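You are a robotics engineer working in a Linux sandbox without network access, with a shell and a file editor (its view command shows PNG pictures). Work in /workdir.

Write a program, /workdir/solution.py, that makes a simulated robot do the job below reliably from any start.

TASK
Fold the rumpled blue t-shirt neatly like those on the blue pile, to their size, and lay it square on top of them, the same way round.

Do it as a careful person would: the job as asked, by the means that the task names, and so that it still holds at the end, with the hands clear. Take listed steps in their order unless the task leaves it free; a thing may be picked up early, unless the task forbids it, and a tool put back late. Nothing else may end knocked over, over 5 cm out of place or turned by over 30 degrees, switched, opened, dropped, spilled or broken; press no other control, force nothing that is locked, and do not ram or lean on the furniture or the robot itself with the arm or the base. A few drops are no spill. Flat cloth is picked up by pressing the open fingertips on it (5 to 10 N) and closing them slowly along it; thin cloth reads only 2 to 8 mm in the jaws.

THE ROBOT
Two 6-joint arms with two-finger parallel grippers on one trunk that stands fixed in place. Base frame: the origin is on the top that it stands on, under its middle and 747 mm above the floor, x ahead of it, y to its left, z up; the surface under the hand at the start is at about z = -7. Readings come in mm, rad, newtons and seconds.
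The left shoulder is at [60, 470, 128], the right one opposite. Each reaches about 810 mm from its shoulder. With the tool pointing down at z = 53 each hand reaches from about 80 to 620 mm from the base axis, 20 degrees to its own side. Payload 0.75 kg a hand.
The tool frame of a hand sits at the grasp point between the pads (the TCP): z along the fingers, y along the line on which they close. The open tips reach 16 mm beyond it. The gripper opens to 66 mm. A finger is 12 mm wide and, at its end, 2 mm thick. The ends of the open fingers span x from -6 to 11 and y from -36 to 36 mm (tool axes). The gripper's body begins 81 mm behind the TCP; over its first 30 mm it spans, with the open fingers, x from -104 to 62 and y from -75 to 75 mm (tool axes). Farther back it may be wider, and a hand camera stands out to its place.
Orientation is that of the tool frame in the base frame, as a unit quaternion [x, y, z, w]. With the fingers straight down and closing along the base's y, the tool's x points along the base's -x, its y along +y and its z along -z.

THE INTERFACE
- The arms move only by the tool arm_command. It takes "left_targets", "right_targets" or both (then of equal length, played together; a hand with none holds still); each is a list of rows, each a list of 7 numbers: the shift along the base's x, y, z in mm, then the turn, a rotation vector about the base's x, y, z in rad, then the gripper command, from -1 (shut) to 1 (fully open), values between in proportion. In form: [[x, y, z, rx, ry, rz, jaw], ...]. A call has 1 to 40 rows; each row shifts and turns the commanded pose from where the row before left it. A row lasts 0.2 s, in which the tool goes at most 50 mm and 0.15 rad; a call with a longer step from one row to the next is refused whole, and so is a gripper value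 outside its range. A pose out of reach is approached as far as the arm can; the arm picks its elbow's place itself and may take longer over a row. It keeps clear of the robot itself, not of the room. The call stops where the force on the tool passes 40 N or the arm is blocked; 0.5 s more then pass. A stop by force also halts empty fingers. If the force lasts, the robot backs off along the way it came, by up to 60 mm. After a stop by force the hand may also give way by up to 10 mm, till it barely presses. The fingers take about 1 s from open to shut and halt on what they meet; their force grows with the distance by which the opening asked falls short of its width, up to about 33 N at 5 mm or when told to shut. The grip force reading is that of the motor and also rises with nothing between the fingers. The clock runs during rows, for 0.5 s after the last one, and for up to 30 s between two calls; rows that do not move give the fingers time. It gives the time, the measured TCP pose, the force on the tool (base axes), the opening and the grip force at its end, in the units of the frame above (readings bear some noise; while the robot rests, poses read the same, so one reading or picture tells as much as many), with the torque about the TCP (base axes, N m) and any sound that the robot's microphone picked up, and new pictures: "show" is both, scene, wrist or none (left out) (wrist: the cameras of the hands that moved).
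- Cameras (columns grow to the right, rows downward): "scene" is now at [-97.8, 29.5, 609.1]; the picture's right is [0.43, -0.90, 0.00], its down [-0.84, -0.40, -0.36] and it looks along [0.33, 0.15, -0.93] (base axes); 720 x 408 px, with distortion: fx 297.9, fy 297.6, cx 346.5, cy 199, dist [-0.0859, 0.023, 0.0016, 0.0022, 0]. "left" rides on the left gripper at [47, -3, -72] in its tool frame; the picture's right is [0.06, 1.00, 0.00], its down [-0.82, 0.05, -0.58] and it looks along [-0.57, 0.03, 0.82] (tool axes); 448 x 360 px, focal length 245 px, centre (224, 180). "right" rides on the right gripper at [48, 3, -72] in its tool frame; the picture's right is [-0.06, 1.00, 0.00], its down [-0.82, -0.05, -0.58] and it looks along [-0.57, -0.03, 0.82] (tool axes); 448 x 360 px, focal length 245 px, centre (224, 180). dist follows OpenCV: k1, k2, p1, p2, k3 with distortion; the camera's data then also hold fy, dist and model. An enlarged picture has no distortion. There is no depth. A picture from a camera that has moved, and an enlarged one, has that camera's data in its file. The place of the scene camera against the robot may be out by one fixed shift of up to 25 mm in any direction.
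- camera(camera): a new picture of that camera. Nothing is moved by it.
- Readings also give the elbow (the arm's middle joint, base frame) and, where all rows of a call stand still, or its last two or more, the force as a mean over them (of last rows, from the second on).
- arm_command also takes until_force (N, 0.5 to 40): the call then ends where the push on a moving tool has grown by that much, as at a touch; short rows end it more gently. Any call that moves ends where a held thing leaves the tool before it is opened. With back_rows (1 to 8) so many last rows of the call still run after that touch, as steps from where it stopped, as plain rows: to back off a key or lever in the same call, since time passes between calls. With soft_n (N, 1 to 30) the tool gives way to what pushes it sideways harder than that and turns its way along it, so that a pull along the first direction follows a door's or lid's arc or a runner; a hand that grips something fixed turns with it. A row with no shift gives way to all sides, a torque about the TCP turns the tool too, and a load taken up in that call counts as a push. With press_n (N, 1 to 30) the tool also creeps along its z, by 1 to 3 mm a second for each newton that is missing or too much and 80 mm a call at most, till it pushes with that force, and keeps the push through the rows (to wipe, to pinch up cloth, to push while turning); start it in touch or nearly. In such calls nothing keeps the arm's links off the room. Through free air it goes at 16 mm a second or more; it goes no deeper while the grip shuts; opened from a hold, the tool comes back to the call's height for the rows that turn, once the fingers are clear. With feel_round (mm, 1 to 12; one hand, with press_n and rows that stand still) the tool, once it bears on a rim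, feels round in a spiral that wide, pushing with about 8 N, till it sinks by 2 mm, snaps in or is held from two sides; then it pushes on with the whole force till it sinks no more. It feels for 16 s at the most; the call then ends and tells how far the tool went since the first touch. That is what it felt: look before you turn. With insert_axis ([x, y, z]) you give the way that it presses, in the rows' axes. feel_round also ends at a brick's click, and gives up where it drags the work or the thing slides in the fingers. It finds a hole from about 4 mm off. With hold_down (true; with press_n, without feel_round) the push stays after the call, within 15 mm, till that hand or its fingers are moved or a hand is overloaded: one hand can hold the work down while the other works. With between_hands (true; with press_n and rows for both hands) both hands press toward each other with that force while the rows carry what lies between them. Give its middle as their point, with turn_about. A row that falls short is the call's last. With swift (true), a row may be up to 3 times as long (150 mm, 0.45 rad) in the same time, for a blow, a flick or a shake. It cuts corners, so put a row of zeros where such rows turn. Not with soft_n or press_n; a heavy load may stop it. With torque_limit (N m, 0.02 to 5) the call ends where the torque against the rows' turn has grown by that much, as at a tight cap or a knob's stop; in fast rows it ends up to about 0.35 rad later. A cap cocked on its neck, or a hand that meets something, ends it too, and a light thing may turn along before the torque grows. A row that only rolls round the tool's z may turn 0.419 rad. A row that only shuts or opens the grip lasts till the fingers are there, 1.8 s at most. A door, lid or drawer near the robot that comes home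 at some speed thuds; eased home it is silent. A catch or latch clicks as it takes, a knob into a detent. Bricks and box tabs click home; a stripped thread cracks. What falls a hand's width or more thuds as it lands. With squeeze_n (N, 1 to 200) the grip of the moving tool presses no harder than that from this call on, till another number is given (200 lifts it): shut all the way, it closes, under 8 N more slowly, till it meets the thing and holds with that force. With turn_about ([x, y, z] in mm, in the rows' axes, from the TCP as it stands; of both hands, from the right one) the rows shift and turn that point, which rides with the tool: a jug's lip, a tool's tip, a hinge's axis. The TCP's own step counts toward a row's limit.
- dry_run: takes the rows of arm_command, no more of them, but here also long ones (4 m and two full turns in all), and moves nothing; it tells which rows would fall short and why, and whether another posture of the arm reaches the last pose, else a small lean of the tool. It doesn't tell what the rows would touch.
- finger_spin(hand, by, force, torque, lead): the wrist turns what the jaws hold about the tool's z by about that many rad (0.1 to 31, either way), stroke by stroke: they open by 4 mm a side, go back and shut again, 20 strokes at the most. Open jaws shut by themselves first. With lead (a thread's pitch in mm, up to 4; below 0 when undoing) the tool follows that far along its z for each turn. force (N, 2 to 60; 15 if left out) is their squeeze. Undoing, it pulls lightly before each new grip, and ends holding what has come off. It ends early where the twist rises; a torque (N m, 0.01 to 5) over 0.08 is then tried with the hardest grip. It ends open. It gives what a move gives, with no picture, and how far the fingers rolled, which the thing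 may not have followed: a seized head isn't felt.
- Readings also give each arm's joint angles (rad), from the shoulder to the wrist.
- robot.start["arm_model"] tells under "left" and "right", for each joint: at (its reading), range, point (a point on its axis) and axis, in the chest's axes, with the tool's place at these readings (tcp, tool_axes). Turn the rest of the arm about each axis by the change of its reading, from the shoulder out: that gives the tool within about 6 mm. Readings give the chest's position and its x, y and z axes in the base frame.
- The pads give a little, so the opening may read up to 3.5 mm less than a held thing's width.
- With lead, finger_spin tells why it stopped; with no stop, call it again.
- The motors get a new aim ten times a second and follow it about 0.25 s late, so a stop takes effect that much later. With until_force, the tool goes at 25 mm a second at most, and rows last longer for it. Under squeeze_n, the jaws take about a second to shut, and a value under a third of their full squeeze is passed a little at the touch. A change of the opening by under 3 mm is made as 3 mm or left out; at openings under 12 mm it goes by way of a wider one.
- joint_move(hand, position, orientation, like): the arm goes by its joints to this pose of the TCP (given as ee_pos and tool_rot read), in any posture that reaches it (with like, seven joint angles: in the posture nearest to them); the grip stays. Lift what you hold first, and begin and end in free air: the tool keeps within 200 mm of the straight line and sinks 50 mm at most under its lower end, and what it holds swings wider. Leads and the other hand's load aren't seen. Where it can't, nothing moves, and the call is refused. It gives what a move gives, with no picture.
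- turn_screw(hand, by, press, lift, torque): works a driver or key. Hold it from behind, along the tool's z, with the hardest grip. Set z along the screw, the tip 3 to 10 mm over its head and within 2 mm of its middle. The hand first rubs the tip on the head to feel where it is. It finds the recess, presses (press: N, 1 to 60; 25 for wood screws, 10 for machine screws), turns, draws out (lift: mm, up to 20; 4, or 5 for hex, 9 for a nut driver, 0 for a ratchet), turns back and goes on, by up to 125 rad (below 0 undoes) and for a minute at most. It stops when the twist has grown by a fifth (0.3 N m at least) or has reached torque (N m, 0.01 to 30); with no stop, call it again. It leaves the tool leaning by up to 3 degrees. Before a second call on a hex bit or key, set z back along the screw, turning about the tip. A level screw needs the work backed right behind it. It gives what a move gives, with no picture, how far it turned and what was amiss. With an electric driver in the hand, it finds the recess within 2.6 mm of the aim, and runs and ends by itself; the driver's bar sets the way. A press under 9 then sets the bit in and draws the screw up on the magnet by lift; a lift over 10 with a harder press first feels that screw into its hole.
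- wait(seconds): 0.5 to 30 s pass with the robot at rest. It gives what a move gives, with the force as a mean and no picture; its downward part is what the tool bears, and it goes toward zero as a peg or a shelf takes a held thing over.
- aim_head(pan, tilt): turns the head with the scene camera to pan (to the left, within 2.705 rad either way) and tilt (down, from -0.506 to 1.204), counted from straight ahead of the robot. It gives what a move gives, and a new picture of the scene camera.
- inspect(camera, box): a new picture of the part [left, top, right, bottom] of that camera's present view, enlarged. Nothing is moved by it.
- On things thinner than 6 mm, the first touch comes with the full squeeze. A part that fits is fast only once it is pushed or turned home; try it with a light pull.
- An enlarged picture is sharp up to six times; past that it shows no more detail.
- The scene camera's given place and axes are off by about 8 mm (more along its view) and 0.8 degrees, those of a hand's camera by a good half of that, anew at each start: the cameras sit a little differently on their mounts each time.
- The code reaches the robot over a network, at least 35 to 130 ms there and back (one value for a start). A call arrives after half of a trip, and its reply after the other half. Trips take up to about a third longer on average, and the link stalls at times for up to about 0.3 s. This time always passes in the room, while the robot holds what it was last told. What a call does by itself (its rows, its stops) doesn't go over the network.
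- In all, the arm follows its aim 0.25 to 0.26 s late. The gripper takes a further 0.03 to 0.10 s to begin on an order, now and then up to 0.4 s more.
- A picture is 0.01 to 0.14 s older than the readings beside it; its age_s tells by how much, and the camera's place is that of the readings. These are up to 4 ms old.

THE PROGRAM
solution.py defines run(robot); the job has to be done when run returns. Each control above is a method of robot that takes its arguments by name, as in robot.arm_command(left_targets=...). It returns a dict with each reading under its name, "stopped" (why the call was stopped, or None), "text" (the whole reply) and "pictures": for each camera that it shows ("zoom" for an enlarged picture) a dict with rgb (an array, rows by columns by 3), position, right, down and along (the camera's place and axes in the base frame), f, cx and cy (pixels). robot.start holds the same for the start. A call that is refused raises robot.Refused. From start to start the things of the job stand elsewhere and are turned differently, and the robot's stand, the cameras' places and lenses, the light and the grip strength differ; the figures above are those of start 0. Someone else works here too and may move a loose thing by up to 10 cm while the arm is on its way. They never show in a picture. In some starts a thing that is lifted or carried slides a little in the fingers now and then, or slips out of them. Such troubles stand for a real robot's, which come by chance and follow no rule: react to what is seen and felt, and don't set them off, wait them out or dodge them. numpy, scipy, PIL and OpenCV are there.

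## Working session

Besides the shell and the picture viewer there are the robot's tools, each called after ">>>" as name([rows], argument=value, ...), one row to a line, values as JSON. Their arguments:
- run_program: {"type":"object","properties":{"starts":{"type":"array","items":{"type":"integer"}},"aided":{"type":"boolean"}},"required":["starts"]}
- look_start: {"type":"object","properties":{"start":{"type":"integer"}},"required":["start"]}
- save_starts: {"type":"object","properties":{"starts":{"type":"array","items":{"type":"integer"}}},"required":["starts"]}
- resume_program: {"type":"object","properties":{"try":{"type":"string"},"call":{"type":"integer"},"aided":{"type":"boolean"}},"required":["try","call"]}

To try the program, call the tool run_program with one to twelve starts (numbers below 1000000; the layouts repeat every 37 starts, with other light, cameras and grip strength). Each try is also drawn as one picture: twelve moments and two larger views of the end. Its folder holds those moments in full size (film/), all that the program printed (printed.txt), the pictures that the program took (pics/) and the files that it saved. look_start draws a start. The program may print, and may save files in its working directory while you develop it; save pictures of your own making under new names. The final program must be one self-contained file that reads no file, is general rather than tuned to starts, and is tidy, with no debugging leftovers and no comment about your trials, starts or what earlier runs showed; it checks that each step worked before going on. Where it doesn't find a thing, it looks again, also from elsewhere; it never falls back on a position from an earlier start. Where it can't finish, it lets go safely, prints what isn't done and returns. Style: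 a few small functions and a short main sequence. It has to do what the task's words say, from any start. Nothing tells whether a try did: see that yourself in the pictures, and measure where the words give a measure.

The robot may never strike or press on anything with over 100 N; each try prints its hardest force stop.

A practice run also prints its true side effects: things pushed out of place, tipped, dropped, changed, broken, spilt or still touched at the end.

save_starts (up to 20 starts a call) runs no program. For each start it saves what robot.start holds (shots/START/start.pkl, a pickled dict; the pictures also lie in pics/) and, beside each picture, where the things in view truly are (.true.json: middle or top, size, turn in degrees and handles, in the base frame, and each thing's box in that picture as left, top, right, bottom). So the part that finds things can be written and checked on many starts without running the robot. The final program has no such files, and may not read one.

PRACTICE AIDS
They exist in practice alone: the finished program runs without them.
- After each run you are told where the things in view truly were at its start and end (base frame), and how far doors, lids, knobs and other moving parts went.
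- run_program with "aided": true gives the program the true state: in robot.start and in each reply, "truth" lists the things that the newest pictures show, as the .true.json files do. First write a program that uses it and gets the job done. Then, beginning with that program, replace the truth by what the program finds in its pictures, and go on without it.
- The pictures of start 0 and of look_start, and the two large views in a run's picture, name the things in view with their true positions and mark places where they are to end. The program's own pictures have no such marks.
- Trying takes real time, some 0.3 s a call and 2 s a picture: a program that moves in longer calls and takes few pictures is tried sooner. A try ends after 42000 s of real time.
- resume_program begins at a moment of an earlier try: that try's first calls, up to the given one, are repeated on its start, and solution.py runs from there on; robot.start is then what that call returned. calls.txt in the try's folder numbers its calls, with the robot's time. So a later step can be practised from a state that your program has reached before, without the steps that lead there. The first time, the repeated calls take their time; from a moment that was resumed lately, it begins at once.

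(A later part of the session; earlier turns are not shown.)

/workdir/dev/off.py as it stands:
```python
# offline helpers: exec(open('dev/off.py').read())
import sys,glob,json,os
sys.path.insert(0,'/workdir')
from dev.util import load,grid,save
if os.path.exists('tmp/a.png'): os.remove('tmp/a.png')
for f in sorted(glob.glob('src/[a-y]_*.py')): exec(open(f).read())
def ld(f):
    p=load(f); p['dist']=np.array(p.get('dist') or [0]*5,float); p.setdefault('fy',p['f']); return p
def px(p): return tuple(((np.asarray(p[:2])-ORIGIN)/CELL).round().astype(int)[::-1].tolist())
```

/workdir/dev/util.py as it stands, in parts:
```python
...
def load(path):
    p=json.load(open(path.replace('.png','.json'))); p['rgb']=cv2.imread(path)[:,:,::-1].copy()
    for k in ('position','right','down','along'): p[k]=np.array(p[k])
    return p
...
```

```bash
cd /workdir && cat src/c_survey.py src/a_vision.py
```

```text
# ---------------------------------------------------------------- finding things

class Pile:
    """The pile of folded shirts: middle, size, height and the direction of the collars."""

    def __init__(self, rig, top):
        cam = rig.look(at_height([[-120, 0], [-120, 460], [rig.edge[0], 0], [rig.edge[0], 460]], top / 2))
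        self.top = top
        views = [sample(cam, at_height(GRID, z)) for z in (rig.table + 5, top)]
        self.shadow, upper = [max(blobs(blueness(v) > rig.blue, 15000) or [GRID[..., 0] > np.inf],
                                  key=lambda m: emblem(v, m).sum()) for v in views]
        spot = emblem(views[1], upper)
        if spot.sum() * CELL ** 2 < 500:
            raise Setback("the pile is not in sight")
        middle, size, turn = cv2.minAreaRect(outline(self.shadow & upper).astype(np.float32))
        turn += 90 * (size[0] < size[1])
        self.middle, self.width, self.length = np.array(middle), min(size) + 12, max(size) + 16
        self.emblem = GRID[spot].mean(0)
        self.collar = wrap(turn + 180 * ((self.emblem - middle) @ unit(turn) > 0))
        self.side = cv2.boxPoints((middle, (self.length, self.width), turn))[:, 1].min()

    def distance(self, points):
        local = (points - self.middle) @ np.array([unit(self.collar), unit(self.collar + 90)]).T
        return length(np.maximum(np.abs(local) - [self.length / 2, self.width / 2], 0))

    def offset(self, rig):
        """How far the print of a shirt on the pile lies from that of the pile: toward the collar, and across."""
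        z = self.top + 24
        view = sample(rig.look(at_height(self.middle + 190 * unit(np.r_[0:360:45]).T, z)), at_height(GRID, z))
        cloth = ndimage.binary_fill_holes(blueness(view) > rig.blue)
        spot = emblem(view, cloth & (self.distance(GRID) < 50))
        if spot.sum() * CELL ** 2 < 500:
            return None
        return turned(GRID[spot].mean(0) - self.emblem, -self.collar)


def shirt_view(rig, thick=4):
    """Top view of the work area and the mask of the loose shirt in it."""
    far = min(rig.edge[0] + 20, 520)
    cam = rig.look(at_height([[-90, -440], [-90, 260], [far, -440], [far, 260]], 0))
    view = sample(cam, at_height(GRID, rig.table + 4))
    cloth = np.minimum(blueness(view), blueness(sample(cam, at_height(GRID, rig.table + thick)))) > rig.blue
    cloth &= ~ndimage.binary_dilation(rig.pile.shadow, iterations=3)
    found = blobs(cloth, 4000)
    if not found:
        raise Setback("the shirt is not in sight")
    return view, found[0]


def survey(rig):
    """Calibrate the camera, choose the work frame, and find the table and the pile."""
    rig.park()
    rig.error = mounting_error(rig.aim(1.15))
    view = sample(rig.camera(rig.scene), at_height(GRID, rig.table))
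    rig.blue = 0.55 * np.median(blueness(view)[blueness(view) > rig.blue])
    spots = [emblem(view, m) for m in blobs(blueness(view) > rig.blue, 15000)]
    if not np.any(spots):
        raise Setback("the pile is not in sight")
    rig.mirror[1] = np.sign(GRID[max(spots, key=np.sum)][:, 1].mean())
    rig.edge = far_edge(sample(rig.camera(rig.scene), at_height(GRID, rig.table)))
    pile = Pile(rig, rig.table + 60)
    top = rig.press({L: (pile.middle, angle(pile.middle - SHOULDER[L][:2]))}, 20, 3, pile.top + 6)
    rig.park([L])
    rig.pile = Pile(rig, top)
"""Fold the rumpled t-shirt like those on the pile and lay it on top of them.

Lengths are in mm and angles in degrees. All planning is done in a work frame: the base frame,
mirrored where needed so that the pile is on the left.
"""
import cv2
import numpy as np
from scipy import ndimage
from scipy.optimize import least_squares
from scipy.spatial import cKDTree
from scipy.spatial.transform import Rotation

# The robot.
L, R = HANDS = ("left", "right")
OUT = {L: 1, R: -1}
SHOULDER = {L: np.array([60.0, 470, 128]), R: np.array([60.0, -470, 128])}
PLATE = (170, 364)  # front and inner edge of the black plates under the arms
TIP = np.array([2.5, 0, 16])  # fingertips in the tool frame
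DOWN = Rotation.from_quat([0, 1, 0, 0])

# Top views are maps of the table with this cell size and extent.
CELL, ORIGIN, CELLS = 2.0, np.array([-200.0, -600.0]), (440, 600)
GRID = ORIGIN + CELL * np.stack(np.indices(CELLS), -1)


class Setback(Exception):
    """A step did not work."""


# ---------------------------------------------------------------- geometry

def unit(deg):
    return np.array([np.cos(np.radians(deg)), np.sin(np.radians(deg))])


def angle(v):
    return float(np.degrees(np.arctan2(v[1], v[0])))


def wrap(deg, period=360):
    return (deg + period / 2) % period - period / 2


def length(v):
    return np.linalg.norm(v, axis=-1)


def turned(points, deg):
    return np.asarray(points) @ np.array([unit(deg), unit(deg + 90)])


def project(cam, points):
    """Pixels at which a camera sees the points."""
    d = np.asarray(points, float) - cam["position"]
    depth = np.maximum(d @ cam["along"], 1e-3)
    x, y = d @ cam["right"] / depth, d @ cam["down"] / depth
    k1, k2, p1, p2, k3 = cam["dist"]
    r2 = np.minimum(x * x + y * y, 4)
    k = 1 + k1 * r2 + k2 * r2 ** 2 + k3 * r2 ** 3
    x, y = x * k + 2 * p1 * x * y + p2 * (r2 + 2 * x * x), y * k + p1 * (r2 + 2 * y * y) + 2 * p2 * x * y
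    return np.stack([cam["cx"] + cam["f"] * x, cam["cy"] + cam["fy"] * y], -1)


def on_plane(cam, pixels, z):
    """Points at height z that a camera sees at the pixels."""
    matrix = np.array([[cam["f"], 0, cam["cx"]], [0, cam["fy"], cam["cy"]], [0, 0, 1]])
    x, y = cv2.undistortPoints(pixels.reshape(-1, 1, 2), matrix, cam["dist"]).reshape(-1, 2).T
    rays = cam["along"] + np.outer(x, cam["right"]) + np.outer(y, cam["down"])
    return (cam["position"] + rays * (z - cam["position"][2]) / rays[:, 2:])[:, :2]


def sample(cam, points):
    """Colours that a camera sees at a 2-d array of points; NaN outside its picture."""
    uv = project(cam, points).astype(np.float32)
    return cv2.remap(cam["rgb"].astype(np.float32), uv[..., 0], uv[..., 1], cv2.INTER_LINEAR,
                     borderValue=(np.nan,) * 3)


def at_height(points, z):
    points = np.asarray(points, float)
    return np.concatenate([points, np.full(points.shape[:-1] + (1,), z)], -1)


def remounted(cam, error):
    """The camera with a shift of its place and a turn about its own axes applied."""
    axes = Rotation.from_rotvec(error[3:]).as_matrix() @ [cam["right"], cam["down"], cam["along"]]
    return dict(cam, position=cam["position"] + error[:3], right=axes[0], down=axes[1], along=axes[2])


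def mounting_error(cam):
    """Shift and turn of the scene camera that put the edges of the arms' plates in their places."""
    front = [([PLATE[0], s * y], [1, 0]) for s in (1, -1) for y in range(PLATE[1] + 8, PLATE[1] + 205, 6)]
    inner = [([x, s * PLATE[1]], [0, -s]) for s in (1, -1) for x in range(-126, PLATE[0] - 7, 6)]
    points, normals = np.array(front + inner, float).transpose(1, 0, 2)
    error, scale = np.zeros(6), np.array([15, 15, 15, 0.01, 0.01, 0.01])
    for reach in (45, 12, 8):
        guess = remounted(cam, error)
        probes = at_height(points[:, None] + normals[:, None] * np.arange(-reach, reach, 0.5)[:, None], 0)
        warmth = sample(guess, probes) @ [1, 0, -0.5]
        rise = ndimage.gaussian_filter1d(np.nan_to_num(warmth), 2, axis=1, order=1)
        good = np.isfinite(warmth).all(1)
        good &= rise.max(1) > 0.3 * np.percentile(rise.max(1)[good], 70)
        pixels = project(guess, probes[np.arange(len(points)), rise.argmax(1)])[good]

        def misfit(e):
            off = (on_plane(remounted(cam, e), pixels, 0) - points[good]) * normals[good]
            return np.r_[off.sum(1), 1.5 * e / scale]
        error = least_squares(misfit, error, loss="soft_l1" if reach > 20 else "cauchy",
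                              f_scale=1.5, x_scale=scale).x
    return error


# ---------------------------------------------------------------- pictures

def blueness(rgb):
    red, green, blue = np.moveaxis(cv2.GaussianBlur(np.nan_to_num(rgb), (0, 0), 0.7) + 6, -1, 0)
    return np.log((green + blue) / (2 * red))


def blobs(mask, least):
    """Connected parts of a mask of at least so many mm2, holes filled, the largest first."""
    labels, count = ndimage.label(ndimage.binary_opening(ndimage.binary_fill_holes(mask)))
    sizes = np.bincount(labels.ravel())[1:] * CELL ** 2
    return [labels == i + 1 for i in np.argsort(-sizes) if sizes[i] >= least]


def outline(mask):
    """Points along the edge of a blob in a top view."""
    contour = max(cv2.findContours(mask.astype(np.uint8), cv2.RETR_EXTERNAL, cv2.CHAIN_APPROX_NONE)[0], key=len)
    return ORIGIN + CELL * contour[:, 0, ::-1]


def emblem(rgb, cloth):
    """Mask of the yellow print on the cloth."""
    red, green, blue = np.moveaxis(np.nan_to_num(rgb), -1, 0)
    return ndimage.binary_opening(cloth & (red > 1.5 * blue + 10) & (green > 1.3 * blue + 10))


def printed(rgb, cloth):
    """Mask of the whole print on the cloth, with the white lettering."""
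    inner, blue, red = ndimage.binary_erosion(cloth, iterations=3), blueness(rgb), rgb[..., 0]
    return inner & (blue < 0.5 * np.median(blue[inner])) & (red > 1.5 * np.median(red[inner]))


def far_edge(rgb):
    """The table's far edge as (x at y = 0, dx/dy): the nearest line that is no longer table-coloured."""
    logs = np.log(cv2.GaussianBlur(rgb, (0, 0), 1.5) + 8)
    cloth = ndimage.binary_dilation(ndimage.binary_fill_holes(blueness(rgb) > 0.3), iterations=8)
    known = np.isfinite(logs[..., 0]) & ~cloth
    known &= (np.abs(GRID[..., 1]) < 420) & (GRID[..., 0] > 190)
    change = logs - np.median(logs[known & (GRID[..., 0] < 250)], axis=0)
    other = (change[..., 0] < -0.55) | (np.abs(change[..., 0] - change[..., 2]) > 0.3) | (change[..., 1] < -0.55)
    x, y = GRID[known].T
    found = []
    for slope in np.arange(-0.2, 0.2, 0.01):
        rows = ((x - slope * y) / 4).astype(int)
        share = np.bincount(rows, other[known]) / (np.bincount(rows) + 20)
        first = np.argmax(share > 0.2) if share.max() > 0.2 else len(share) - 3
        found.append((first + share[first + 1] - share[first - 2], 4.0 * first, slope))
    return max(found)[1:]


def corners(mask, radius=45):
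    """Tips of a blob as (point, outward direction), the sharpest first."""
    edge, inside = outline(mask), GRID[mask]
    near = cKDTree(inside).query_ball_point(edge, radius)
    found = []
    for i in np.argsort([len(n) for n in near]):
        if len(near[i]) * CELL ** 2 < 0.42 * np.pi * radius ** 2 and all(length(edge[i] - p) > radius for p, _ in found):
            found.append((edge[i], angle(edge[i] - inside[near[i]].mean(0))))
    return found
```

```bash
cd /workdir; cat dev/wrap.py dev/mk.py dev/sum.sh dev/end.py dev/tops.py
```

```text
# ================================================================ DEV ONLY
import time as _time, sys as _sys, traceback as _tb, pickle as _pk
_T0=_time.time(); _N=[0]
def log(*a): print(*a,file=open('log.txt','a'))
def _where():
    f=_sys._getframe(2); n=[]
    while f and f.f_code.co_name not in('run','job'):
        if f.f_code.co_name[0] not in '_<': n.append(f.f_code.co_name)
        f=f.f_back
    return '.'.join([x for x in n[::-1] if x!='follow'][-3:])
def _state(s,hands=()):
    r=s.now; t=[t for t in r.get('truth') or [] if 'own_corners' in t]
    I=lambda v:str(np.round(v).astype(int).tolist()).replace(' ','')
    return ' '.join([f"#{_N[0]} t{r['time']} r{_time.time()-_T0:.0f} {(r['stopped'] or '')[:80]}"]+[f"|{h[0]} {I(s.tip(h))} h{s.heading(h):.0f} t{np.degrees(np.arccos(np.clip(-s.rot(h).apply([0,0,1])[2],-1,1))):.0f} F{I(s.read(h,'force')*s.mirror)} g{s.read(h,'finger_gap')}" for h in hands]+[' T'+I(np.array(t[0]['own_corners']+[t[0]['neck']])*s.mirror) if t else ''])
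class _Count:
    def __init__(s,r): s._r=r
    def __getattr__(s,k):
        v=getattr(s._r,k)
        if k in('start','Refused'): return v
        def f(**kw): _N[0]+=1; return v(**kw)
        return f
_play=Rig.play
def _p(s,rows,**o):
    t0=s.now['time']; _play(s,rows,**o); log(_where(),_state(s,rows))
    n=len(list(rows.values())[0])
    if s.now['time']-t0<.2*n+.2: log('SHORT',_N[0],n,s.now['text'][-300:].replace('\n',' '))
    t=[t for t in s.now.get('truth') or [] if 'yaw' in t and 'folded' in t['name'] and 'own_corners' not in t]
    if t:
        t=max(t,key=lambda t:t['centre'][2]); p=np.r_[t['centre'],t['yaw']]
        if p[2]>38 and abs(p-_top.setdefault(0,p)).max()>2: log('PILE MOVED',_N[0],_where(),p-_top[0]); _top[0]=p
_top={}
Rig.play=_p
def _save(name,im): cv2.imwrite(f'v{_N[0]:03d}_{name}.png',np.ascontiguousarray(np.nan_to_num(im).clip(0,255).astype(np.uint8)[:,:,::-1]))
_last={}
def _px(p): return (int(CELLS[1]-1-round((p[1]-ORIGIN[1])/CELL)),int(CELLS[0]-1-round((p[0]-ORIGIN[0])/CELL)))
def _flush(): cv2.imwrite(_last['name'],_last['im'][70:410,110:570,::-1])
_sv=shirt_view
def shirt_view(rig,*a,**k):
    view,mask=_sv(rig,*a,**k); im=np.ascontiguousarray(np.nan_to_num(view).astype(np.uint8)[::-1,::-1])
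    np.savez_compressed(f'm{_N[0]:03d}.npz',mask=mask,view=np.nan_to_num(view).astype(np.uint8))
    for x in range(-100,600,100):
        for y in range(-500,400,100): cv2.drawMarker(im,_px((x,y)),(255,255,0) if x*y else (255,255,255),0,3)
    _last.update(im=im,name=f'v{_N[0]:03d}_top.png'); _flush(); return view,mask
def mark(pts,col=(255,0,255)):
    for p in np.reshape(pts,(-1,2)): cv2.circle(_last['im'],_px(p),1,col,-1)
    _flush()
_press=Rig.press
def _pr(s,places,opening,*a,**k):
    if _last:
        for h,(p,hd) in places.items():
            d=unit(hd+90)*opening/2; cv2.line(_last['im'],_px(p-d),_px(p+d),(255,0,0) if h==R else (0,255,0),1)
        _flush()
    return _press(s,places,opening,*a,**k)
Rig.press=_pr
_init=Shirt.__init__
def _i(s,*a,**k):
    _init(s,*a,**k); log('shirt',round(s.match,2),s.pose.round(),round(s.misfit,1),'up' if s.face_up else 'down',s.area)
    for p in s.pose[:2]+turned(RIM[::2],s.pose[2]): cv2.circle(_last['im'],_px(p),0,(255,0,255),-1)
    _flush()
Shirt.__init__=_i
_nh=next_hold
def next_hold(rig,shirt):
    r=_nh(rig,shirt); log('HOLD spots',[shirt.spot(rig.tip(h)[:2]).round().tolist() for h in HANDS],'->',r and (r[0].tolist(),list(r[1]))); return r
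_fi=Folded.__init__
def _f(s,*a,**k):
    _fi(s,*a,**k); log('FOLDED turn',s.turn,'near,far,right,left',np.round([s.near,s.far,s.right,s.left]),'size',round(s.far-s.near),round(s.left-s.right))
Folded.__init__=_f
_of=Pile.offset
def _o(s,rig):
    r=_of(s,rig); log('OFFSET',None if r is None else r.round()); return r
Pile.offset=_o
_survey=survey
def survey(rig):
    _survey(rig); p=rig.pile
    log('survey',rig.mirror[1],np.round(rig.edge,2),'pile',p.middle.round(),round(p.collar,1),round(p.width),round(p.length),round(p.top,1),'table',round(rig.table,1))
    _pk.dump({k:(dict(v.__dict__,shadow=np.packbits(v.shadow)) if k=='pile' else v) for k,v in rig.__dict__.items() if k not in('robot','now','scene','opening')},open('state.pkl','wb'))
def resumed(robot,state,n):
    import zlib,base64
    rig=Rig(robot); st=_pk.loads(zlib.decompress(base64.b64decode(state))); _N[0]=n
    p=Pile.__new__(Pile); p.__dict__=st['pile']; p.shadow=np.unpackbits(p.shadow)[:CELLS[0]*CELLS[1]].reshape(CELLS)>0; st['pile']=p; rig.__dict__.update(st)
    open('state.pkl','wb').write(zlib.decompress(base64.b64decode(state)))
    rig.aim(1.15); rig.opening={h:0 if rig.read(h,'finger_gap')<18 else float(rig.read(h,'finger_gap')) for h in HANDS}
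    return rig
STATE=None
def run(robot):
    robot=_Count(robot)
    try:
        rig=resumed(robot,*STATE) if STATE else Rig(robot)
        job(rig)
    except Exception as e:
        log('FAILED',_tb.format_exc()[-700:] if not isinstance(e,Setback) else e)
# usage: mk.py dev/jN.py [run call]  -> solution.py = src/[a-y]_*.py + dev/wrap.py + job (+ saved survey state for resuming)
import sys,glob,zlib,base64
s=''.join(open(f).read() for f in sorted(glob.glob('src/[a-y]_*.py')))+open('dev/wrap.py').read()+open(sys.argv[1]).read()
if len(sys.argv)>2: s+='\nSTATE=(%r,%d)\n'%(base64.b64encode(zlib.compress(open(f'runs/{sys.argv[2]}/state.pkl','rb').read())),int(sys.argv[3]))
compile(s,'s','exec'); open('solution.py','w').write(s)
for d in runs/$1_*; do echo; echo "--- ${d:5} $(grep -o '#[0-9]* t[0-9.]* r[0-9]*' $d/log.txt | tail -1)"; grep -v '^[a-z_.]* #[0-9]* t[0-9.]* r[0-9]*  |' $d/log.txt | grep -v '^==\|^survey [-1]' | cut -c1-${2:-150} | sed 's/\.0\([],]\|$\)/\1/g; s/np.float64//g; s/, /,/g; s/  */ /g; s/near,far,right,left.*size//; s/HOLD spots//; s/.right./R/; s/.left./L/; s/FOLDED turn/F/; s/\. / /g; s/\.\]/]/g; s/^shirt \([0-9.]*\) \[.* \([-0-9]*\)\]/\1 a\2/; s/\[\[-*88,20\],\[-*105,382\]\]/TURN/; s/\[\[-*152,0\],\[-*105,382\]\]/F1/; s/\[\[-*152,0\],\[-*253,327\]\]/D/; s/\[\[-*253,327\],\[-*253,327\]\]/S/' | tr '\n' ';'; done; echo
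# usage: end.py px run...  -> per run: before fold 2, strip, packet, pile (with the pile's rectangle), rectified with mounting error
exec(open('dev/off.py').read())
import pickle
ims=[]; n=int(sys.argv[1]); cols=sys.argv[2]
for d in sorted(sum([glob.glob('runs/'+a) for a in sys.argv[3:]],[])):
    if '== stack' not in open(d+'/log.txt').read(): continue
    st=pickle.load(open(d+'/state.pkl','rb')); P=st['pile']
    fs=sorted(glob.glob(d+'/pics/*_zoom.png'))
    for c in cols.split(','):
        cam=remounted(ld(fs[int(c)]),st['error']); cam.update({k:cam[k]*st['mirror'] for k in("position","right","down","along")})
        x,y,z,h=(*P['middle'],P['top']+18,165) if int(c)>-3 else (275,-80,12,165) if int(c)>-5 else (240,-140,4,240)
        t=np.linspace(h,-h,n); g=np.stack(np.meshgrid(x+t,y+t,indexing='ij'),-1)
        im=np.nan_to_num(sample(cam,at_height(g,z))); im=np.ascontiguousarray((255*(im/255)**.8).astype(np.uint8))
        if int(c)>-3:
            b=cv2.boxPoints((tuple(P['middle']),(229,189),P['collar']))
            cv2.polylines(im,[np.int32((h-(b-[x,y]))[:,::-1]*n/2/h)],True,(255,0,0),1)
        cv2.putText(im,d[5:].replace('_start',':'),(3,12),0,0.4,(255,255,255),1); ims.append(im)
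k=len(cols.split(','))
save('tmp/a.png',grid(ims,max(k,min(len(ims),1500//n)//k*k)))
# usage: tops.py ncols scale run:slice ...  e.g. 030_start38:-8:   (cropped top views) -> tmp/a.png
import sys,glob,os
sys.path.insert(0,'/workdir')
from dev.util import *
if os.path.exists('tmp/a.png'): os.remove('tmp/a.png')
ims=[]; s=float(sys.argv[2])
for a in sys.argv[3:]:
    r,*sl=a.split(':')
    for d in sorted(glob.glob('runs/'+r)):
      for f in sorted(glob.glob(d+'/v*top.png'))[slice(*[int(x) if x else None for x in sl or ['']])]:
        im=np.ascontiguousarray(cv2.imread(f)[20:280,70:390,::-1]); im=cv2.resize(im,None,fx=s,fy=s,interpolation=cv2.INTER_AREA if s<1 else cv2.INTER_CUBIC)
        cv2.putText(im,f[5:-8].replace('_start',':'),(3,12),0,0.4,(255,255,255),1); ims.append(im)
save('tmp/a.png',grid(ims,int(sys.argv[1])))
```

```bash
cd /workdir && cat dev/fake.py dev/sub.py; ls; ls tries 2>/dev/null | tail -20
```

```text
# kinematic smoke test of the motion code: python3 dev/fake.py [pilex piley collar E]
exec(open('dev/off.py').read())
import pickle
a=[float(v) for v in sys.argv[1:5] if v!='-q'] or [176,163,186,420]
POSES=[]
class Fake:
    def __init__(s):
        s.start={'time':0,'stopped':None}
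        for h in HANDS: s.start.update({h+'_ee_pos':np.array([300,480*OUT[h],240.]),h+'_tool_rot':[0,1,0,0],h+'_finger_gap':40})
        s.n=dict(s.start)
    def arm_command(s,**k):
        out=[]
        for h in HANDS:
            rows=k.get(h+'_targets') or []
            for r in rows:
                assert length(r[:3])<=50 and length(r[3:6])<=.15,r
                s.n[h+'_ee_pos']=s.n[h+'_ee_pos']+r[:3]; s.n[h+'_tool_rot']=(Rotation.from_rotvec(r[3:6])*Rotation.from_quat(s.n[h+'_tool_rot'])).as_quat(); s.n[h+'_finger_gap']=max(33*(r[6]+1),2)
            n=len(rows) or 0
        return dict(s.n)
rig=Rig(Fake()); rig.edge=(a[3],0.0)
P=Pile.__new__(Pile); P.__dict__=dict(top=58,middle=np.array(a[:2]),width=189,length=229,collar=wrap(a[2]),side=a[1]-100,shadow=GRID[...,0]>1e9); rig.pile=P
Pile.offset=lambda *k:None
Pile=lambda *k:P
_poses=Rig.poses
def poses(s,stage):
    r=_poses(s,stage); POSES.append(r); t=[]
    for h,(p,q) in r.items():
        z=q.apply([0,0,1]); o=s.options(h,*stage[h]); i=np.argmin((o[0]*q.inv()).magnitude())
        e=(q*DOWN.inv()).as_euler('ZXY',degrees=True)
        t.append(f"{h[0]} {p.round().astype(int).tolist()} h{e[0]:.0f} r{e[1]:.0f} p{-e[2]:.0f} c{o[1][i]:.0f}")
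    if '-q' not in sys.argv: print('  ',' | '.join(t))
    return r
Rig.poses=poses
def poly(pts):
    m=np.zeros(CELLS,np.uint8); cv2.fillPoly(m,[np.int32([px(p) for p in pts])],1); return m>0
M=[]
def shirt_view(rig,*k): return None,(M.pop(0) if len(M)>1 else M[0])
X=min(a[3]-18,372); Y=min(a[1]-95-45,70)+20
def rect(x0,x1,y0,y1): return poly([[x0,y0],[x1,y0],[x1,y1],[x0,y1]])
M[:]=[poly([[X-95+min(u,95),Y-v] for u,v in RIM]),rect(X-190,X,Y-418,Y)]
print('fold_side'); fold_side(rig)
F=min(P.side-60,50 if abs(P.collar)>90 else 0)
M[:]=[rect(X-190,X,Y-418,Y),rect(X-190,X,F-229,Y),rect(X-197,X-7,F-229,F-15)]
print('fold_half'); p=fold_half(rig)
print('stack'); stack(rig,p)
print('lay'); rig.opening={L:0,R:0}
for sp,hg in ((370,CREASED),(340,DEEP)): lay_out(rig,sp,hg)
def sub(p,*pairs):
    s=open(p).read()
    for a,b in zip(pairs[::2],pairs[1::2]):
        assert a in s,(p,a); s=s.replace(a,b)
    open(p,'w').write(s)
def func(p,name,new):
    """replace a top-level def/class or a method"""
    import re
    s=open(p).read(); m=re.search(r'^( *)(def|class) '+name+r'\b',s,re.M); ind=len(m.group(1))
    e=re.search(r'\n\n+(?= {0,%d}\S)'%ind,s[m.end():]); end=m.end()+e.start() if e else len(s.rstrip('\n'))
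    open(p,'w').write(s[:m.start()]+new.strip('\n')+s[end:])
dev
pics
runs
shots
solution.py
src
start0
tmp
```

```bash
cd /workdir && python3 dev/end.py 180 -9,-6,-3,-1 '034_*' '033_*'
```

```text
(no output)
```

View /workdir/tmp/a.png

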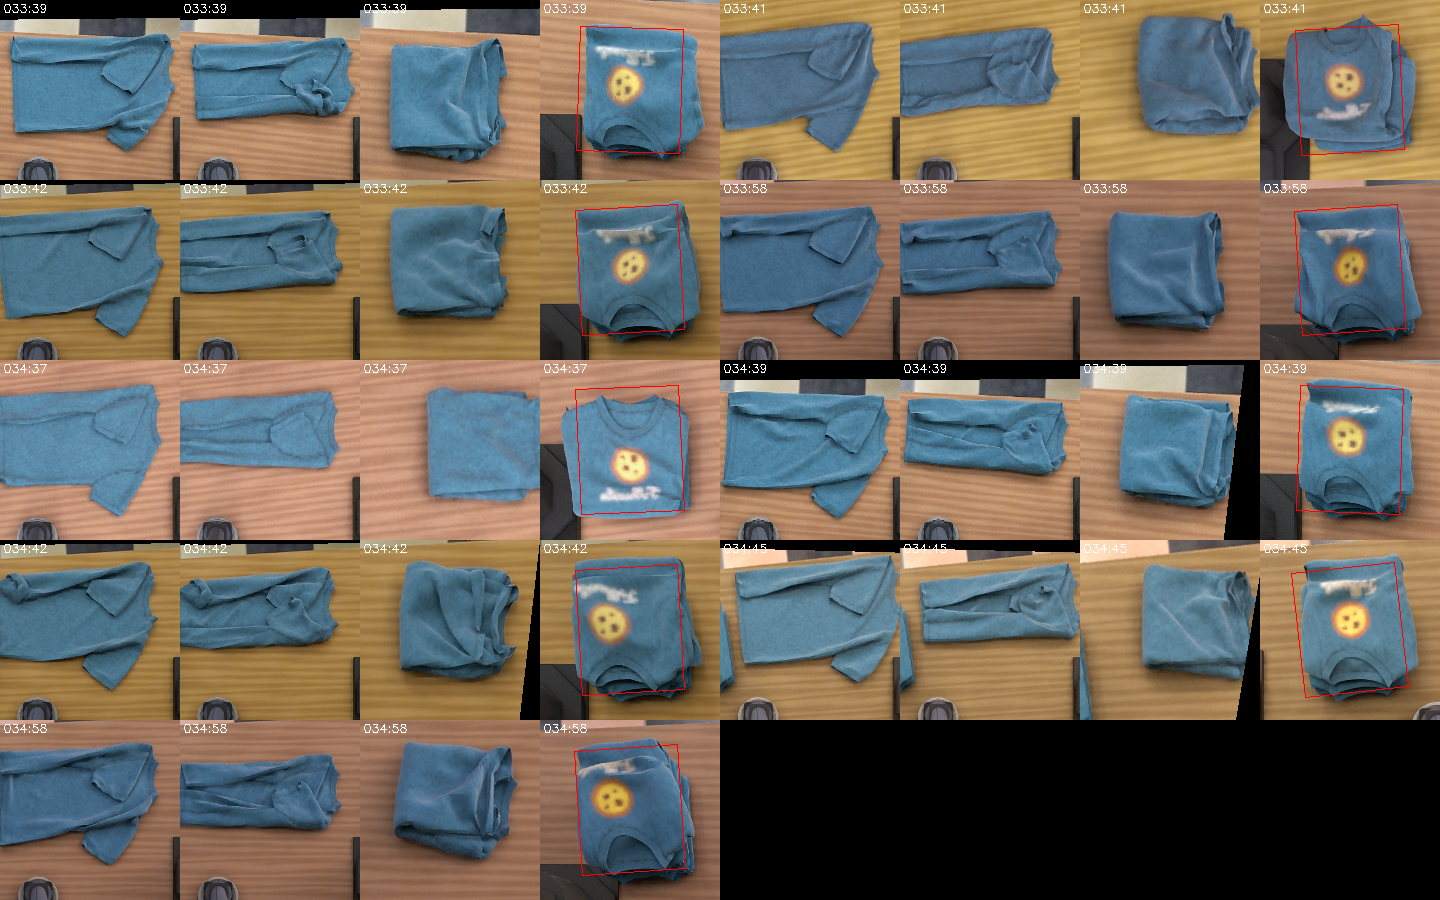

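```bash
cd /workdir && python3 -c "
import pickle,numpy as np
d=pickle.load(open('dev/layouts.pkl','rb'))
print(type(d)); 
for k in (sorted(d) if isinstance(d,dict) else range(len(d))): print(k,str(d[k])[:200])
" | head -50
```

```text
<class 'dict'>
0 (([135.0, -229.0, 45.0], -93.0), [189.0, 171.0, 18.0], (np.float64(636.0), np.float64(0.05000000000000021)))
1 (([255.0, 279.0, 52.0], 90.0), [290.0, -128.0, 23.0], (np.float64(484.0), np.float64(-0.009999999999999842)))
2 (([184.0, 232.0, 51.0], 87.0), [200.0, -207.0, 25.0], (np.float64(400.0), np.float64(0.0400000000000002)))
3 (([240.0, 218.0, 52.0], 91.0), [228.0, -202.0, 26.0], (np.float64(468.0), np.float64(-0.01999999999999985)))
4 (([84.0, -241.0, 49.0], -94.0), [179.0, 192.0, 20.0], (np.float64(592.0), np.float64(0.08000000000000024)))
5 (([203.0, 244.0, 43.0], 94.0), [262.0, -199.0, 17.0], (np.float64(440.0), np.float64(-0.0699999999999999)))
6 (([137.0, 192.0, 48.0], 92.0), [147.0, -170.0, 22.0], (np.float64(368.0), np.float64(-0.03999999999999987)))
7 (([121.0, -224.0, 47.0], -96.0), [182.0, 146.0, 21.0], None)
8 (([176.0, 163.0, 45.0], 96.0), [295.0, -241.0, 19.0], (np.float64(420.0), np.float64(-0.09999999999999992)))
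9 (([160.0, -225.0, 50.0], -94.0), [225.0, 192.0, 24.0], None)
10 (([198.0, 261.0, 45.0], 90.0), [165.0, -198.0, 18.0], None)
11 (([205.0, 158.0, 49.0], 92.0), [253.0, -268.0, 20.0], (np.float64(432.0), np.float64(-0.02999999999999986)))
12 (([155.0, 195.0, 50.0], 84.0), [153.0, -241.0, 23.0], (np.float64(360.0), np.float64(0.12000000000000027)))
13 (([172.0, 247.0, 45.0], 93.0), [238.0, -104.0, 19.0], None)
14 (([257.0, 242.0, 50.0], 84.0), [255.0, -147.0, 24.0], None)
15 (([163.0, 267.0, 51.0], 97.0), [161.0, 225.0, 24.0], (np.float64(424.0), np.float64(-0.11999999999999994)))
16 (([175.0, 239.0, 47.0], 91.0), [224.0, -90.0, 20.0], None)
17 (([209.0, 201.0, 48.0], 95.0), [283.0, -221.0, 21.0], None)
18 (None, [36.0, -176.0, 25.0], (np.float64(252.0), np.float64(-0.10999999999999993)))
19 (([49.0, 183.0, 44.0], 93.0), [58.0, -216.0, 17.0], (np.float64(332.0), np.float64(-0.05999999999999989)))
20 (([168.0, 249.0, 44.0], 91.0), [240.0, -166.0, 17.0], None)
21 (([237.0, 298.0, 49.0], 93.0), [279.0, -72.0, 17.0], (np.float64(480.0), np.float64(-0.04999999999999988)))
22 (([202.0, 172.0, 47.0], 90.0), [235.0, -209.0, 21.0], None)
23 (([114.0, 224.0, 46.0], 96.0), [126.0, -220.0, 20.0], (np.float64(368.0), np.float64(-0.09999999999999992)))
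24 (([123.0, -234.0, 47.0], -88.0), [70.0, -185.0, 16.0], (np.float64(608.0), np.float64(-0.01999999999999985)))
25 (([216.0, 209.0, 48.0], 89.0), [224.0, -83.0, 16.0], (np.float64(440.0), np.float64(0.010000000000000175)))
26 (([188.0, 191.0, 51.0], 91.0), [246.0, -270.0, 24.0], (np.float64(416.0), np.float64(-0.009999999999999842)))
27 (([124.0, -239.0, 51.0], -91.0), [101.0, 208.0, 25.0], (np.float64(612.0), np.float64(0.010000000000000175)))
28 (([199.0, 168.0, 48.0], 93.0), [199.0, -179.0, 22.0], (np.float64(432.0), np.float64(-0.05999999999999989)))
29 (([241.0, 240.0, 45.0], 90.0), [206.0, -161.0, 18.0], None)
30 (([188.0, 239.0, 50.0], 89.0), [211.0, -172.0, 23.0], None)
31 (([229.0, 207.0, 52.0], 84.0), [147.0, -218.0, 17.0], (np.float64(432.0), np.float64(0.10000000000000026)))
32 (([122.0, 195.0, 46.0], 95.0), [201.0, -236.0, 18.0], (np.float64(364.0), np.float64(-0.08999999999999991)))
33 (([216.0, 239.0, 44.0], 94.0), [286.0, -161.0, 18.0], None)
34 (([233.0, 211.0, 50.0], 85.0), [179.0, -214.0, 24.0], (np.float64(440.0), np.float64(0.09000000000000025)))
35 (([107.0, 232.0, 51.0], 96.0), [107.0, -203.0, 24.0], (np.float64(364.0), np.float64(-0.09999999999999992)))
36 (([210.0, 226.0, 45.0], 89.0), [262.0, -180.0, 19.0], None)
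```

```bash
cd /workdir && cat dev/off.py dev/util.py; ls runs | sed 's/_.*//' | uniq -c | tail -8; ls shots | wc -l; ls runs/034_start43 runs/034_start43/film
```

```text
# offline helpers: exec(open('dev/off.py').read())
import sys,glob,json,os
sys.path.insert(0,'/workdir')
from dev.util import load,grid,save
if os.path.exists('tmp/a.png'): os.remove('tmp/a.png')
for f in sorted(glob.glob('src/[a-y]_*.py')): exec(open(f).read())
def ld(f):
    p=load(f); p['dist']=np.array(p.get('dist') or [0]*5,float); p.setdefault('fy',p['f']); return p
def px(p): return tuple(((np.asarray(p[:2])-ORIGIN)/CELL).round().astype(int)[::-1].tolist())
import pickle, json, numpy as np, cv2
def project(p, P):
    P=np.asarray(P,float); d=P-np.asarray(p['position'])
    z=d@np.asarray(p['along']); z=np.maximum(z,1e-3)
    x=d@np.asarray(p['right'])/z; y=d@np.asarray(p['down'])/z
    if p.get('dist') is not None:
        k1,k2,p1,p2,k3=p['dist']; r2=np.minimum(x*x+y*y,4)
        k=1+k1*r2+k2*r2**2+k3*r2**3
        x,y=x*k+2*p1*x*y+p2*(r2+2*x*x), y*k+p1*(r2+2*y*y)+2*p2*x*y
    return np.stack([p['cx']+p['f']*x, p['cy']+p.get('fy',p['f'])*y],-1)
def top(p,z=0,x0=-300,x1=700,y0=-900,y1=900,res=3):
    xs=np.arange(x1,x0,-res); ys=np.arange(y1,y0,-res)
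    X,Y=np.meshgrid(xs,ys,indexing='ij')
    uv=project(p,np.stack([X,Y,np.full_like(X,z,dtype=float)],-1)).astype(np.float32)
    return cv2.remap(p['rgb'],uv[...,0],uv[...,1],cv2.INTER_LINEAR)
def load(path):
    p=json.load(open(path.replace('.png','.json'))); p['rgb']=cv2.imread(path)[:,:,::-1].copy()
    for k in ('position','right','down','along'): p[k]=np.array(p[k])
    return p
def grid(ims,n):
    ims=list(ims)
    h=max(i.shape[0] for i in ims); w=max(i.shape[1] for i in ims)
    ims=[np.pad(i,((0,h-i.shape[0]),(0,w-i.shape[1]),(0,0))) for i in ims]
    while len(ims)%n: ims.append(ims[0]*0)
    return np.vstack([np.hstack(ims[i:i+n]) for i in range(0,len(ims),n)])
def save(path,rgb): cv2.imwrite(path,np.ascontiguousarray(rgb[:,:,::-1]))
      1 027
      8 028
      4 029
      4 030
      4 031
      1 032
      8 033
      8 034
37
runs/034_start43:
calls.txt
film
film.png
log.txt
m011.npz
m025.npz
m034.npz
m046.npz
m062.npz
m073.npz
m076.npz
m089.npz
pics
printed.txt
solution.py
state.pkl
v011_top.png
v025_top.png
v034_top.png
v046_top.png
v062_top.png
v073_top.png
v076_top.png
v089_top.png

runs/034_start43/film:
00_0s.png
01_15s.png
02_28s.png
03_49s.png
04_62s.png
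05_79s.png
06_92s.png
07_110s.png
08_127s.png
09_151s.png
10_171s.png
11_191s.png
```

```bash
cd /workdir && bash dev/sum.sh 034 | cut -c1-900; python3 dev/tops.py 8 0.58 034_start37:0:16 034_start41:0:8
```

```text
--- 034_start37 #170 t332.3 r2197
0.83 a177 11.2 down 31276; [[71,5],[24,451]] -> None;0.75 a-95 23.4 down 84828; [[-140,338],[136,373]] -> None;0.97 a55 3.6 up 54456; [[213,370],[-178,66]] -> None;0.78 a-56 18.5 down 90320; [[-41,365],[207,218]] -> None;0.97 a-85 2.8 down 69176; [[-248,277],[241,265]] -> (D,[L]);0.96 a131 3.6 down 58024; [[175,51],[-212,354]] -> (F1,[R]);0.97 a-169 4.0 up 86996; [[-112,9],[-61,380]] -> (TURN,[L,R]);F 1.3112895910050781  311 438;F 1.3112895910050781  250 413;F 0.31128959100507814  185 426;F 0.8112895910050781  185 434;PILE MOVED 142 pinch.press.move [-4 -1 -1 -4];F 0.8112895910050781  184 373;F 0.8112895910050781  191 216;OFFSET None;OFFSET [-19 1];
--- 034_start39 #127 t236.6 r1770
0.95 a-126 3.7 up 23264; [[-160,24],[213,271]] -> None;0.82 a-103 14.4 up 71196; [[-160,258],[114,307]] -> None;0.98 a125 3.4 down 64552; [[184,30],[-180,312]] -> (F1,[R]);0.94 a178 6.7 up 78696; [[-76,-45],[-72,336]] -> (TURN,[L,R]);F -4.688710408994922  298 430;F -4.688710408994922  250 421;F -4.688710408994922  177 422;F -4.188710408994922  178 426;F -4.188710408994922  182 342;F -4.188710408994922  182 210;OFFSET [ 27 -18];OFFSET [-6 -5];
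--- 034_start41 #64 t120.5 r861
0.88 a-20 9.1 down 40188; [[-126,423],[66,2]] -> None;0.54 a136 24.8 down 45700; [[151,193],[-70,394]] -> None;0.91 a31 10.8 up 78380; [[157,389],[-6,50]] -> (F1,[L,R]);SHORT 63 20 the other arm; short by 5.0 mm and 0.017 rad)Ljoints allow a turn about the tool's z of: [0.349,-2.269]Rjoints allow a turn ab;SHORT 64 9 he other arm; short by 18.0 mm and 0.035 rad)Ljoints allow a turn about the tool's z of: [0.175,-2.094]Rjoints allow a turn abo;FAILED an arm did not get to its place;
--- 034_start42 #112 t239.5 r1802
0.97 a134 3.7 up 66760; [[155,33],[-189,322]] -> (F1,[R]);0.88 a-172 10.8 down 81116; [[-101,-21],[-77,351]] -> (TURN,[L,R]);0.91 a-179 10.8 up 73852; [[-51,32],[-72,402]] -> (TURN,[L,R]);F 2.311289591005078  297 431;F 2.311289591005078  241 392;F 2.311289591005078  182 412;F 3.311289591005078  185 430;F 3.311289591005078  114 342;F 3.311289591005078  200 217;OFFSET None;OFFSET None;
--- 034_start43 #103 t190.6 r1469
0.98 a128 3.6 up 71876; [[158,38],[-218,311]] -> (F1,[R]);0.87 a-181 14.8 down 87344; [[-89,-24],[-113,352]] -> (D,[R]);0.96 a125 4.1 up 67776; [[171,54],[-239,323]] -> (F1,[R]);0.69 a16 17.4 down 56660; [[142,501],[48,141]] -> None;0.87 a-94 11.1 up 66224; [[-177,268],[171,301]] -> (D,[L]);SHORT 94 5 joint angles: [0.407,0.51,0,1.676,0.175,1.475,-1.272]Relbow: [242.1,-391.9,361]Ljoints allow a turn about the tool's;SHORT 98 5 joint angles: [0.407,0.51,0,1.676,0.175,1.475,-1.272]Relbow: [242.1,-391.9,361]Ljoints allow a turn about the tool's;SHORT 102 5 joint angles: [0.407,0.51,0,1.676,0.175,1.475,-1.274]Relbow: [242.1,-391.9,361]Ljoints allow a turn about the tool';FAILED the fingers did not catch the cloth;
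--- 034_start45 #111 t224.8 r1705
0.97 a137 3.3 up 65840; [[155,26],[-165,305]] -> (F1,[R]);0.94 a-166 5.9 down 87704; [[-118,3],[-68,374]] -> (TURN,[L,R]);0.94 a-176 6.1 up 77200; [[-55,15],[-70,392]] -> (TURN,[L,R]);F 3.311289591005078  296 433;F 3.311289591005078  256 362;F 4.811289591005078  171 421;F 4.811289591005078  172 421;PILE MOVED 84 pinch.press.grip [ 0 2 -3 0];PILE MOVED 85 fold_half.pinch.grip [ 0 -1 3 0];F 4.811289591005078  146 321;F 4.811289591005078  196 206;OFFSET [31 2];OFFSET [-1 6];
--- 034_start58 #124 t247.2 r1861
0.83 a94 8.1 up 17936; [[217,308],[-225,318]] -> None;0.81 a-90 10.3 down 72276; [[-123,289],[143,304]] -> None;0.96 a133 3.9 down 62612; [[173,31],[-188,333]] -> (F1,[R]);0.92 a-175 7.6 up 75500; [[-76,-12],[-61,361]] -> (TURN,[L,R]);F 1.3112895910050781  285 430;F 1.3112895910050781  235 404;F -1.6887104089949219  177 421;F 1.8112895910050781  177 424;F 1.8112895910050781  144 357;F 1.8112895910050781  193 216;OFFSET None;OFFSET None;
--- 034_start60 #45 t78.2 r626
0.98 a-82 3.9 down 69340; [[-228,279],[214,257]] -> (D,[L]);SHORT 36 5 4.1Rjoint angles: [0.476,0.593,0,1.527,0.188,1.515,-1.255] right_elbow: [252.9,-370.1,343]Ljoints allow a turn about;SHORT 40 5 4.3Rjoint angles: [0.476,0.593,0,1.527,0.188,1.515,-1.255] right_elbow: [252.9,-370.1,343]Ljoints allow a turn about;FAILED the fingers did not catch the cloth;
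```

View /workdir/tmp/a.png

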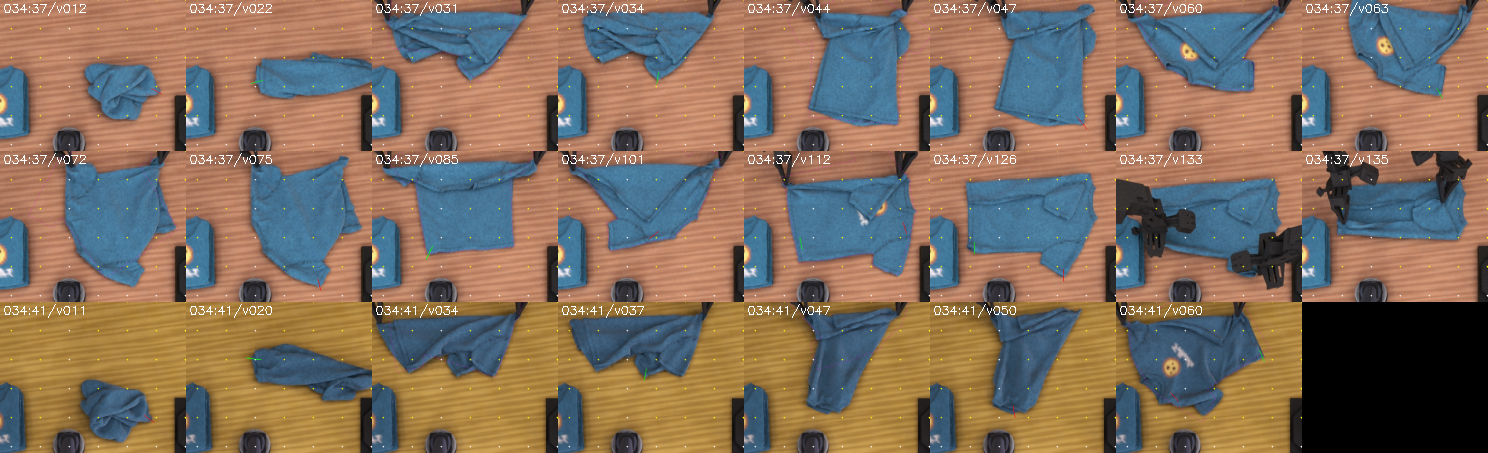

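```bash
cd /workdir && cat dev/j5.py; head -c 1500 runs/032_*/log.txt; grep -n '#3[3-6] ' runs/034_start60/log.txt | cut -c1-200
```

```text
def job(rig):
    rig.park()
    import itertools
    out=[]
    def dry(hand,tip,heading,tilt,lean,via):
        turn=Rotation.from_rotvec(np.radians(tilt)*np.array([*unit(lean-90),0]))*Rotation.from_euler('z',heading,degrees=True)*DOWN
        p=np.array(tip,float)-turn.apply(TIP)-rig.read(hand,'ee_pos')
        rows=[[*(p+via),*(turn*rig.rot(hand).inv()).as_rotvec(),0.2],[*(-via),0,0,0,0.2]]
        r=rig.robot.dry_run(**{hand+'_targets':[list(map(float,x)) for x in rows]})
        out.append((hand,np.array(tip),heading,tilt,lean,turn.as_quat(),r['text']))
    for y,z,lean,tilt,heading in itertools.product((110,135,160),(80,230,320),(90,120,150),(25,40,55,70),(90,-70)):
        dry(R,[-90,y,z],heading,tilt,lean,np.array([240,0,0]))
    _pk.dump(out,open('dry.pkl','wb'))
park.move #1 t2.1 r1  |l [303,479,240] h-45 t1 F[8,-1,4] g40.0 |r [301,-478,240] h45 t1 F[6,1,4] g40.0  T[[209,-200,0],[257,-247,0],[288,-276,4],[145,-148,0],[259,-313,0]]
30:open_out.release.move #33 t61.3 r461  |l [355,179,85] h-84 t2 F[9,-8,0] g26.4  T[[115,-224,4],[79,55,-1],[332,156,-5],[369,-253,10],[258,-83,0]]
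31:pinch.press.move #34 t63.8 r485  |l [74,55,54] h-106 t2 F[1,-3,4] g40.6  T[[115,-224,4],[79,55,-1],[332,156,-5],[369,-253,10],[258,-83,0]]
32:pinch.press.move #35 t65.2 r499  |l [71,53,9] h-106 t1 F[0,-3,4] g40.6  T[[115,-224,4],[79,55,-2],[332,156,-5],[369,-253,10],[258,-83,0]]
33:pinch.press.grip #36 t66.0 r508  |l [71,53,8] h-106 t1 F[-1,-2,4] g40.6  T[[115,-224,4],[79,56,-3],[332,156,-5],[369,-253,10],[258,-83,0]]
```

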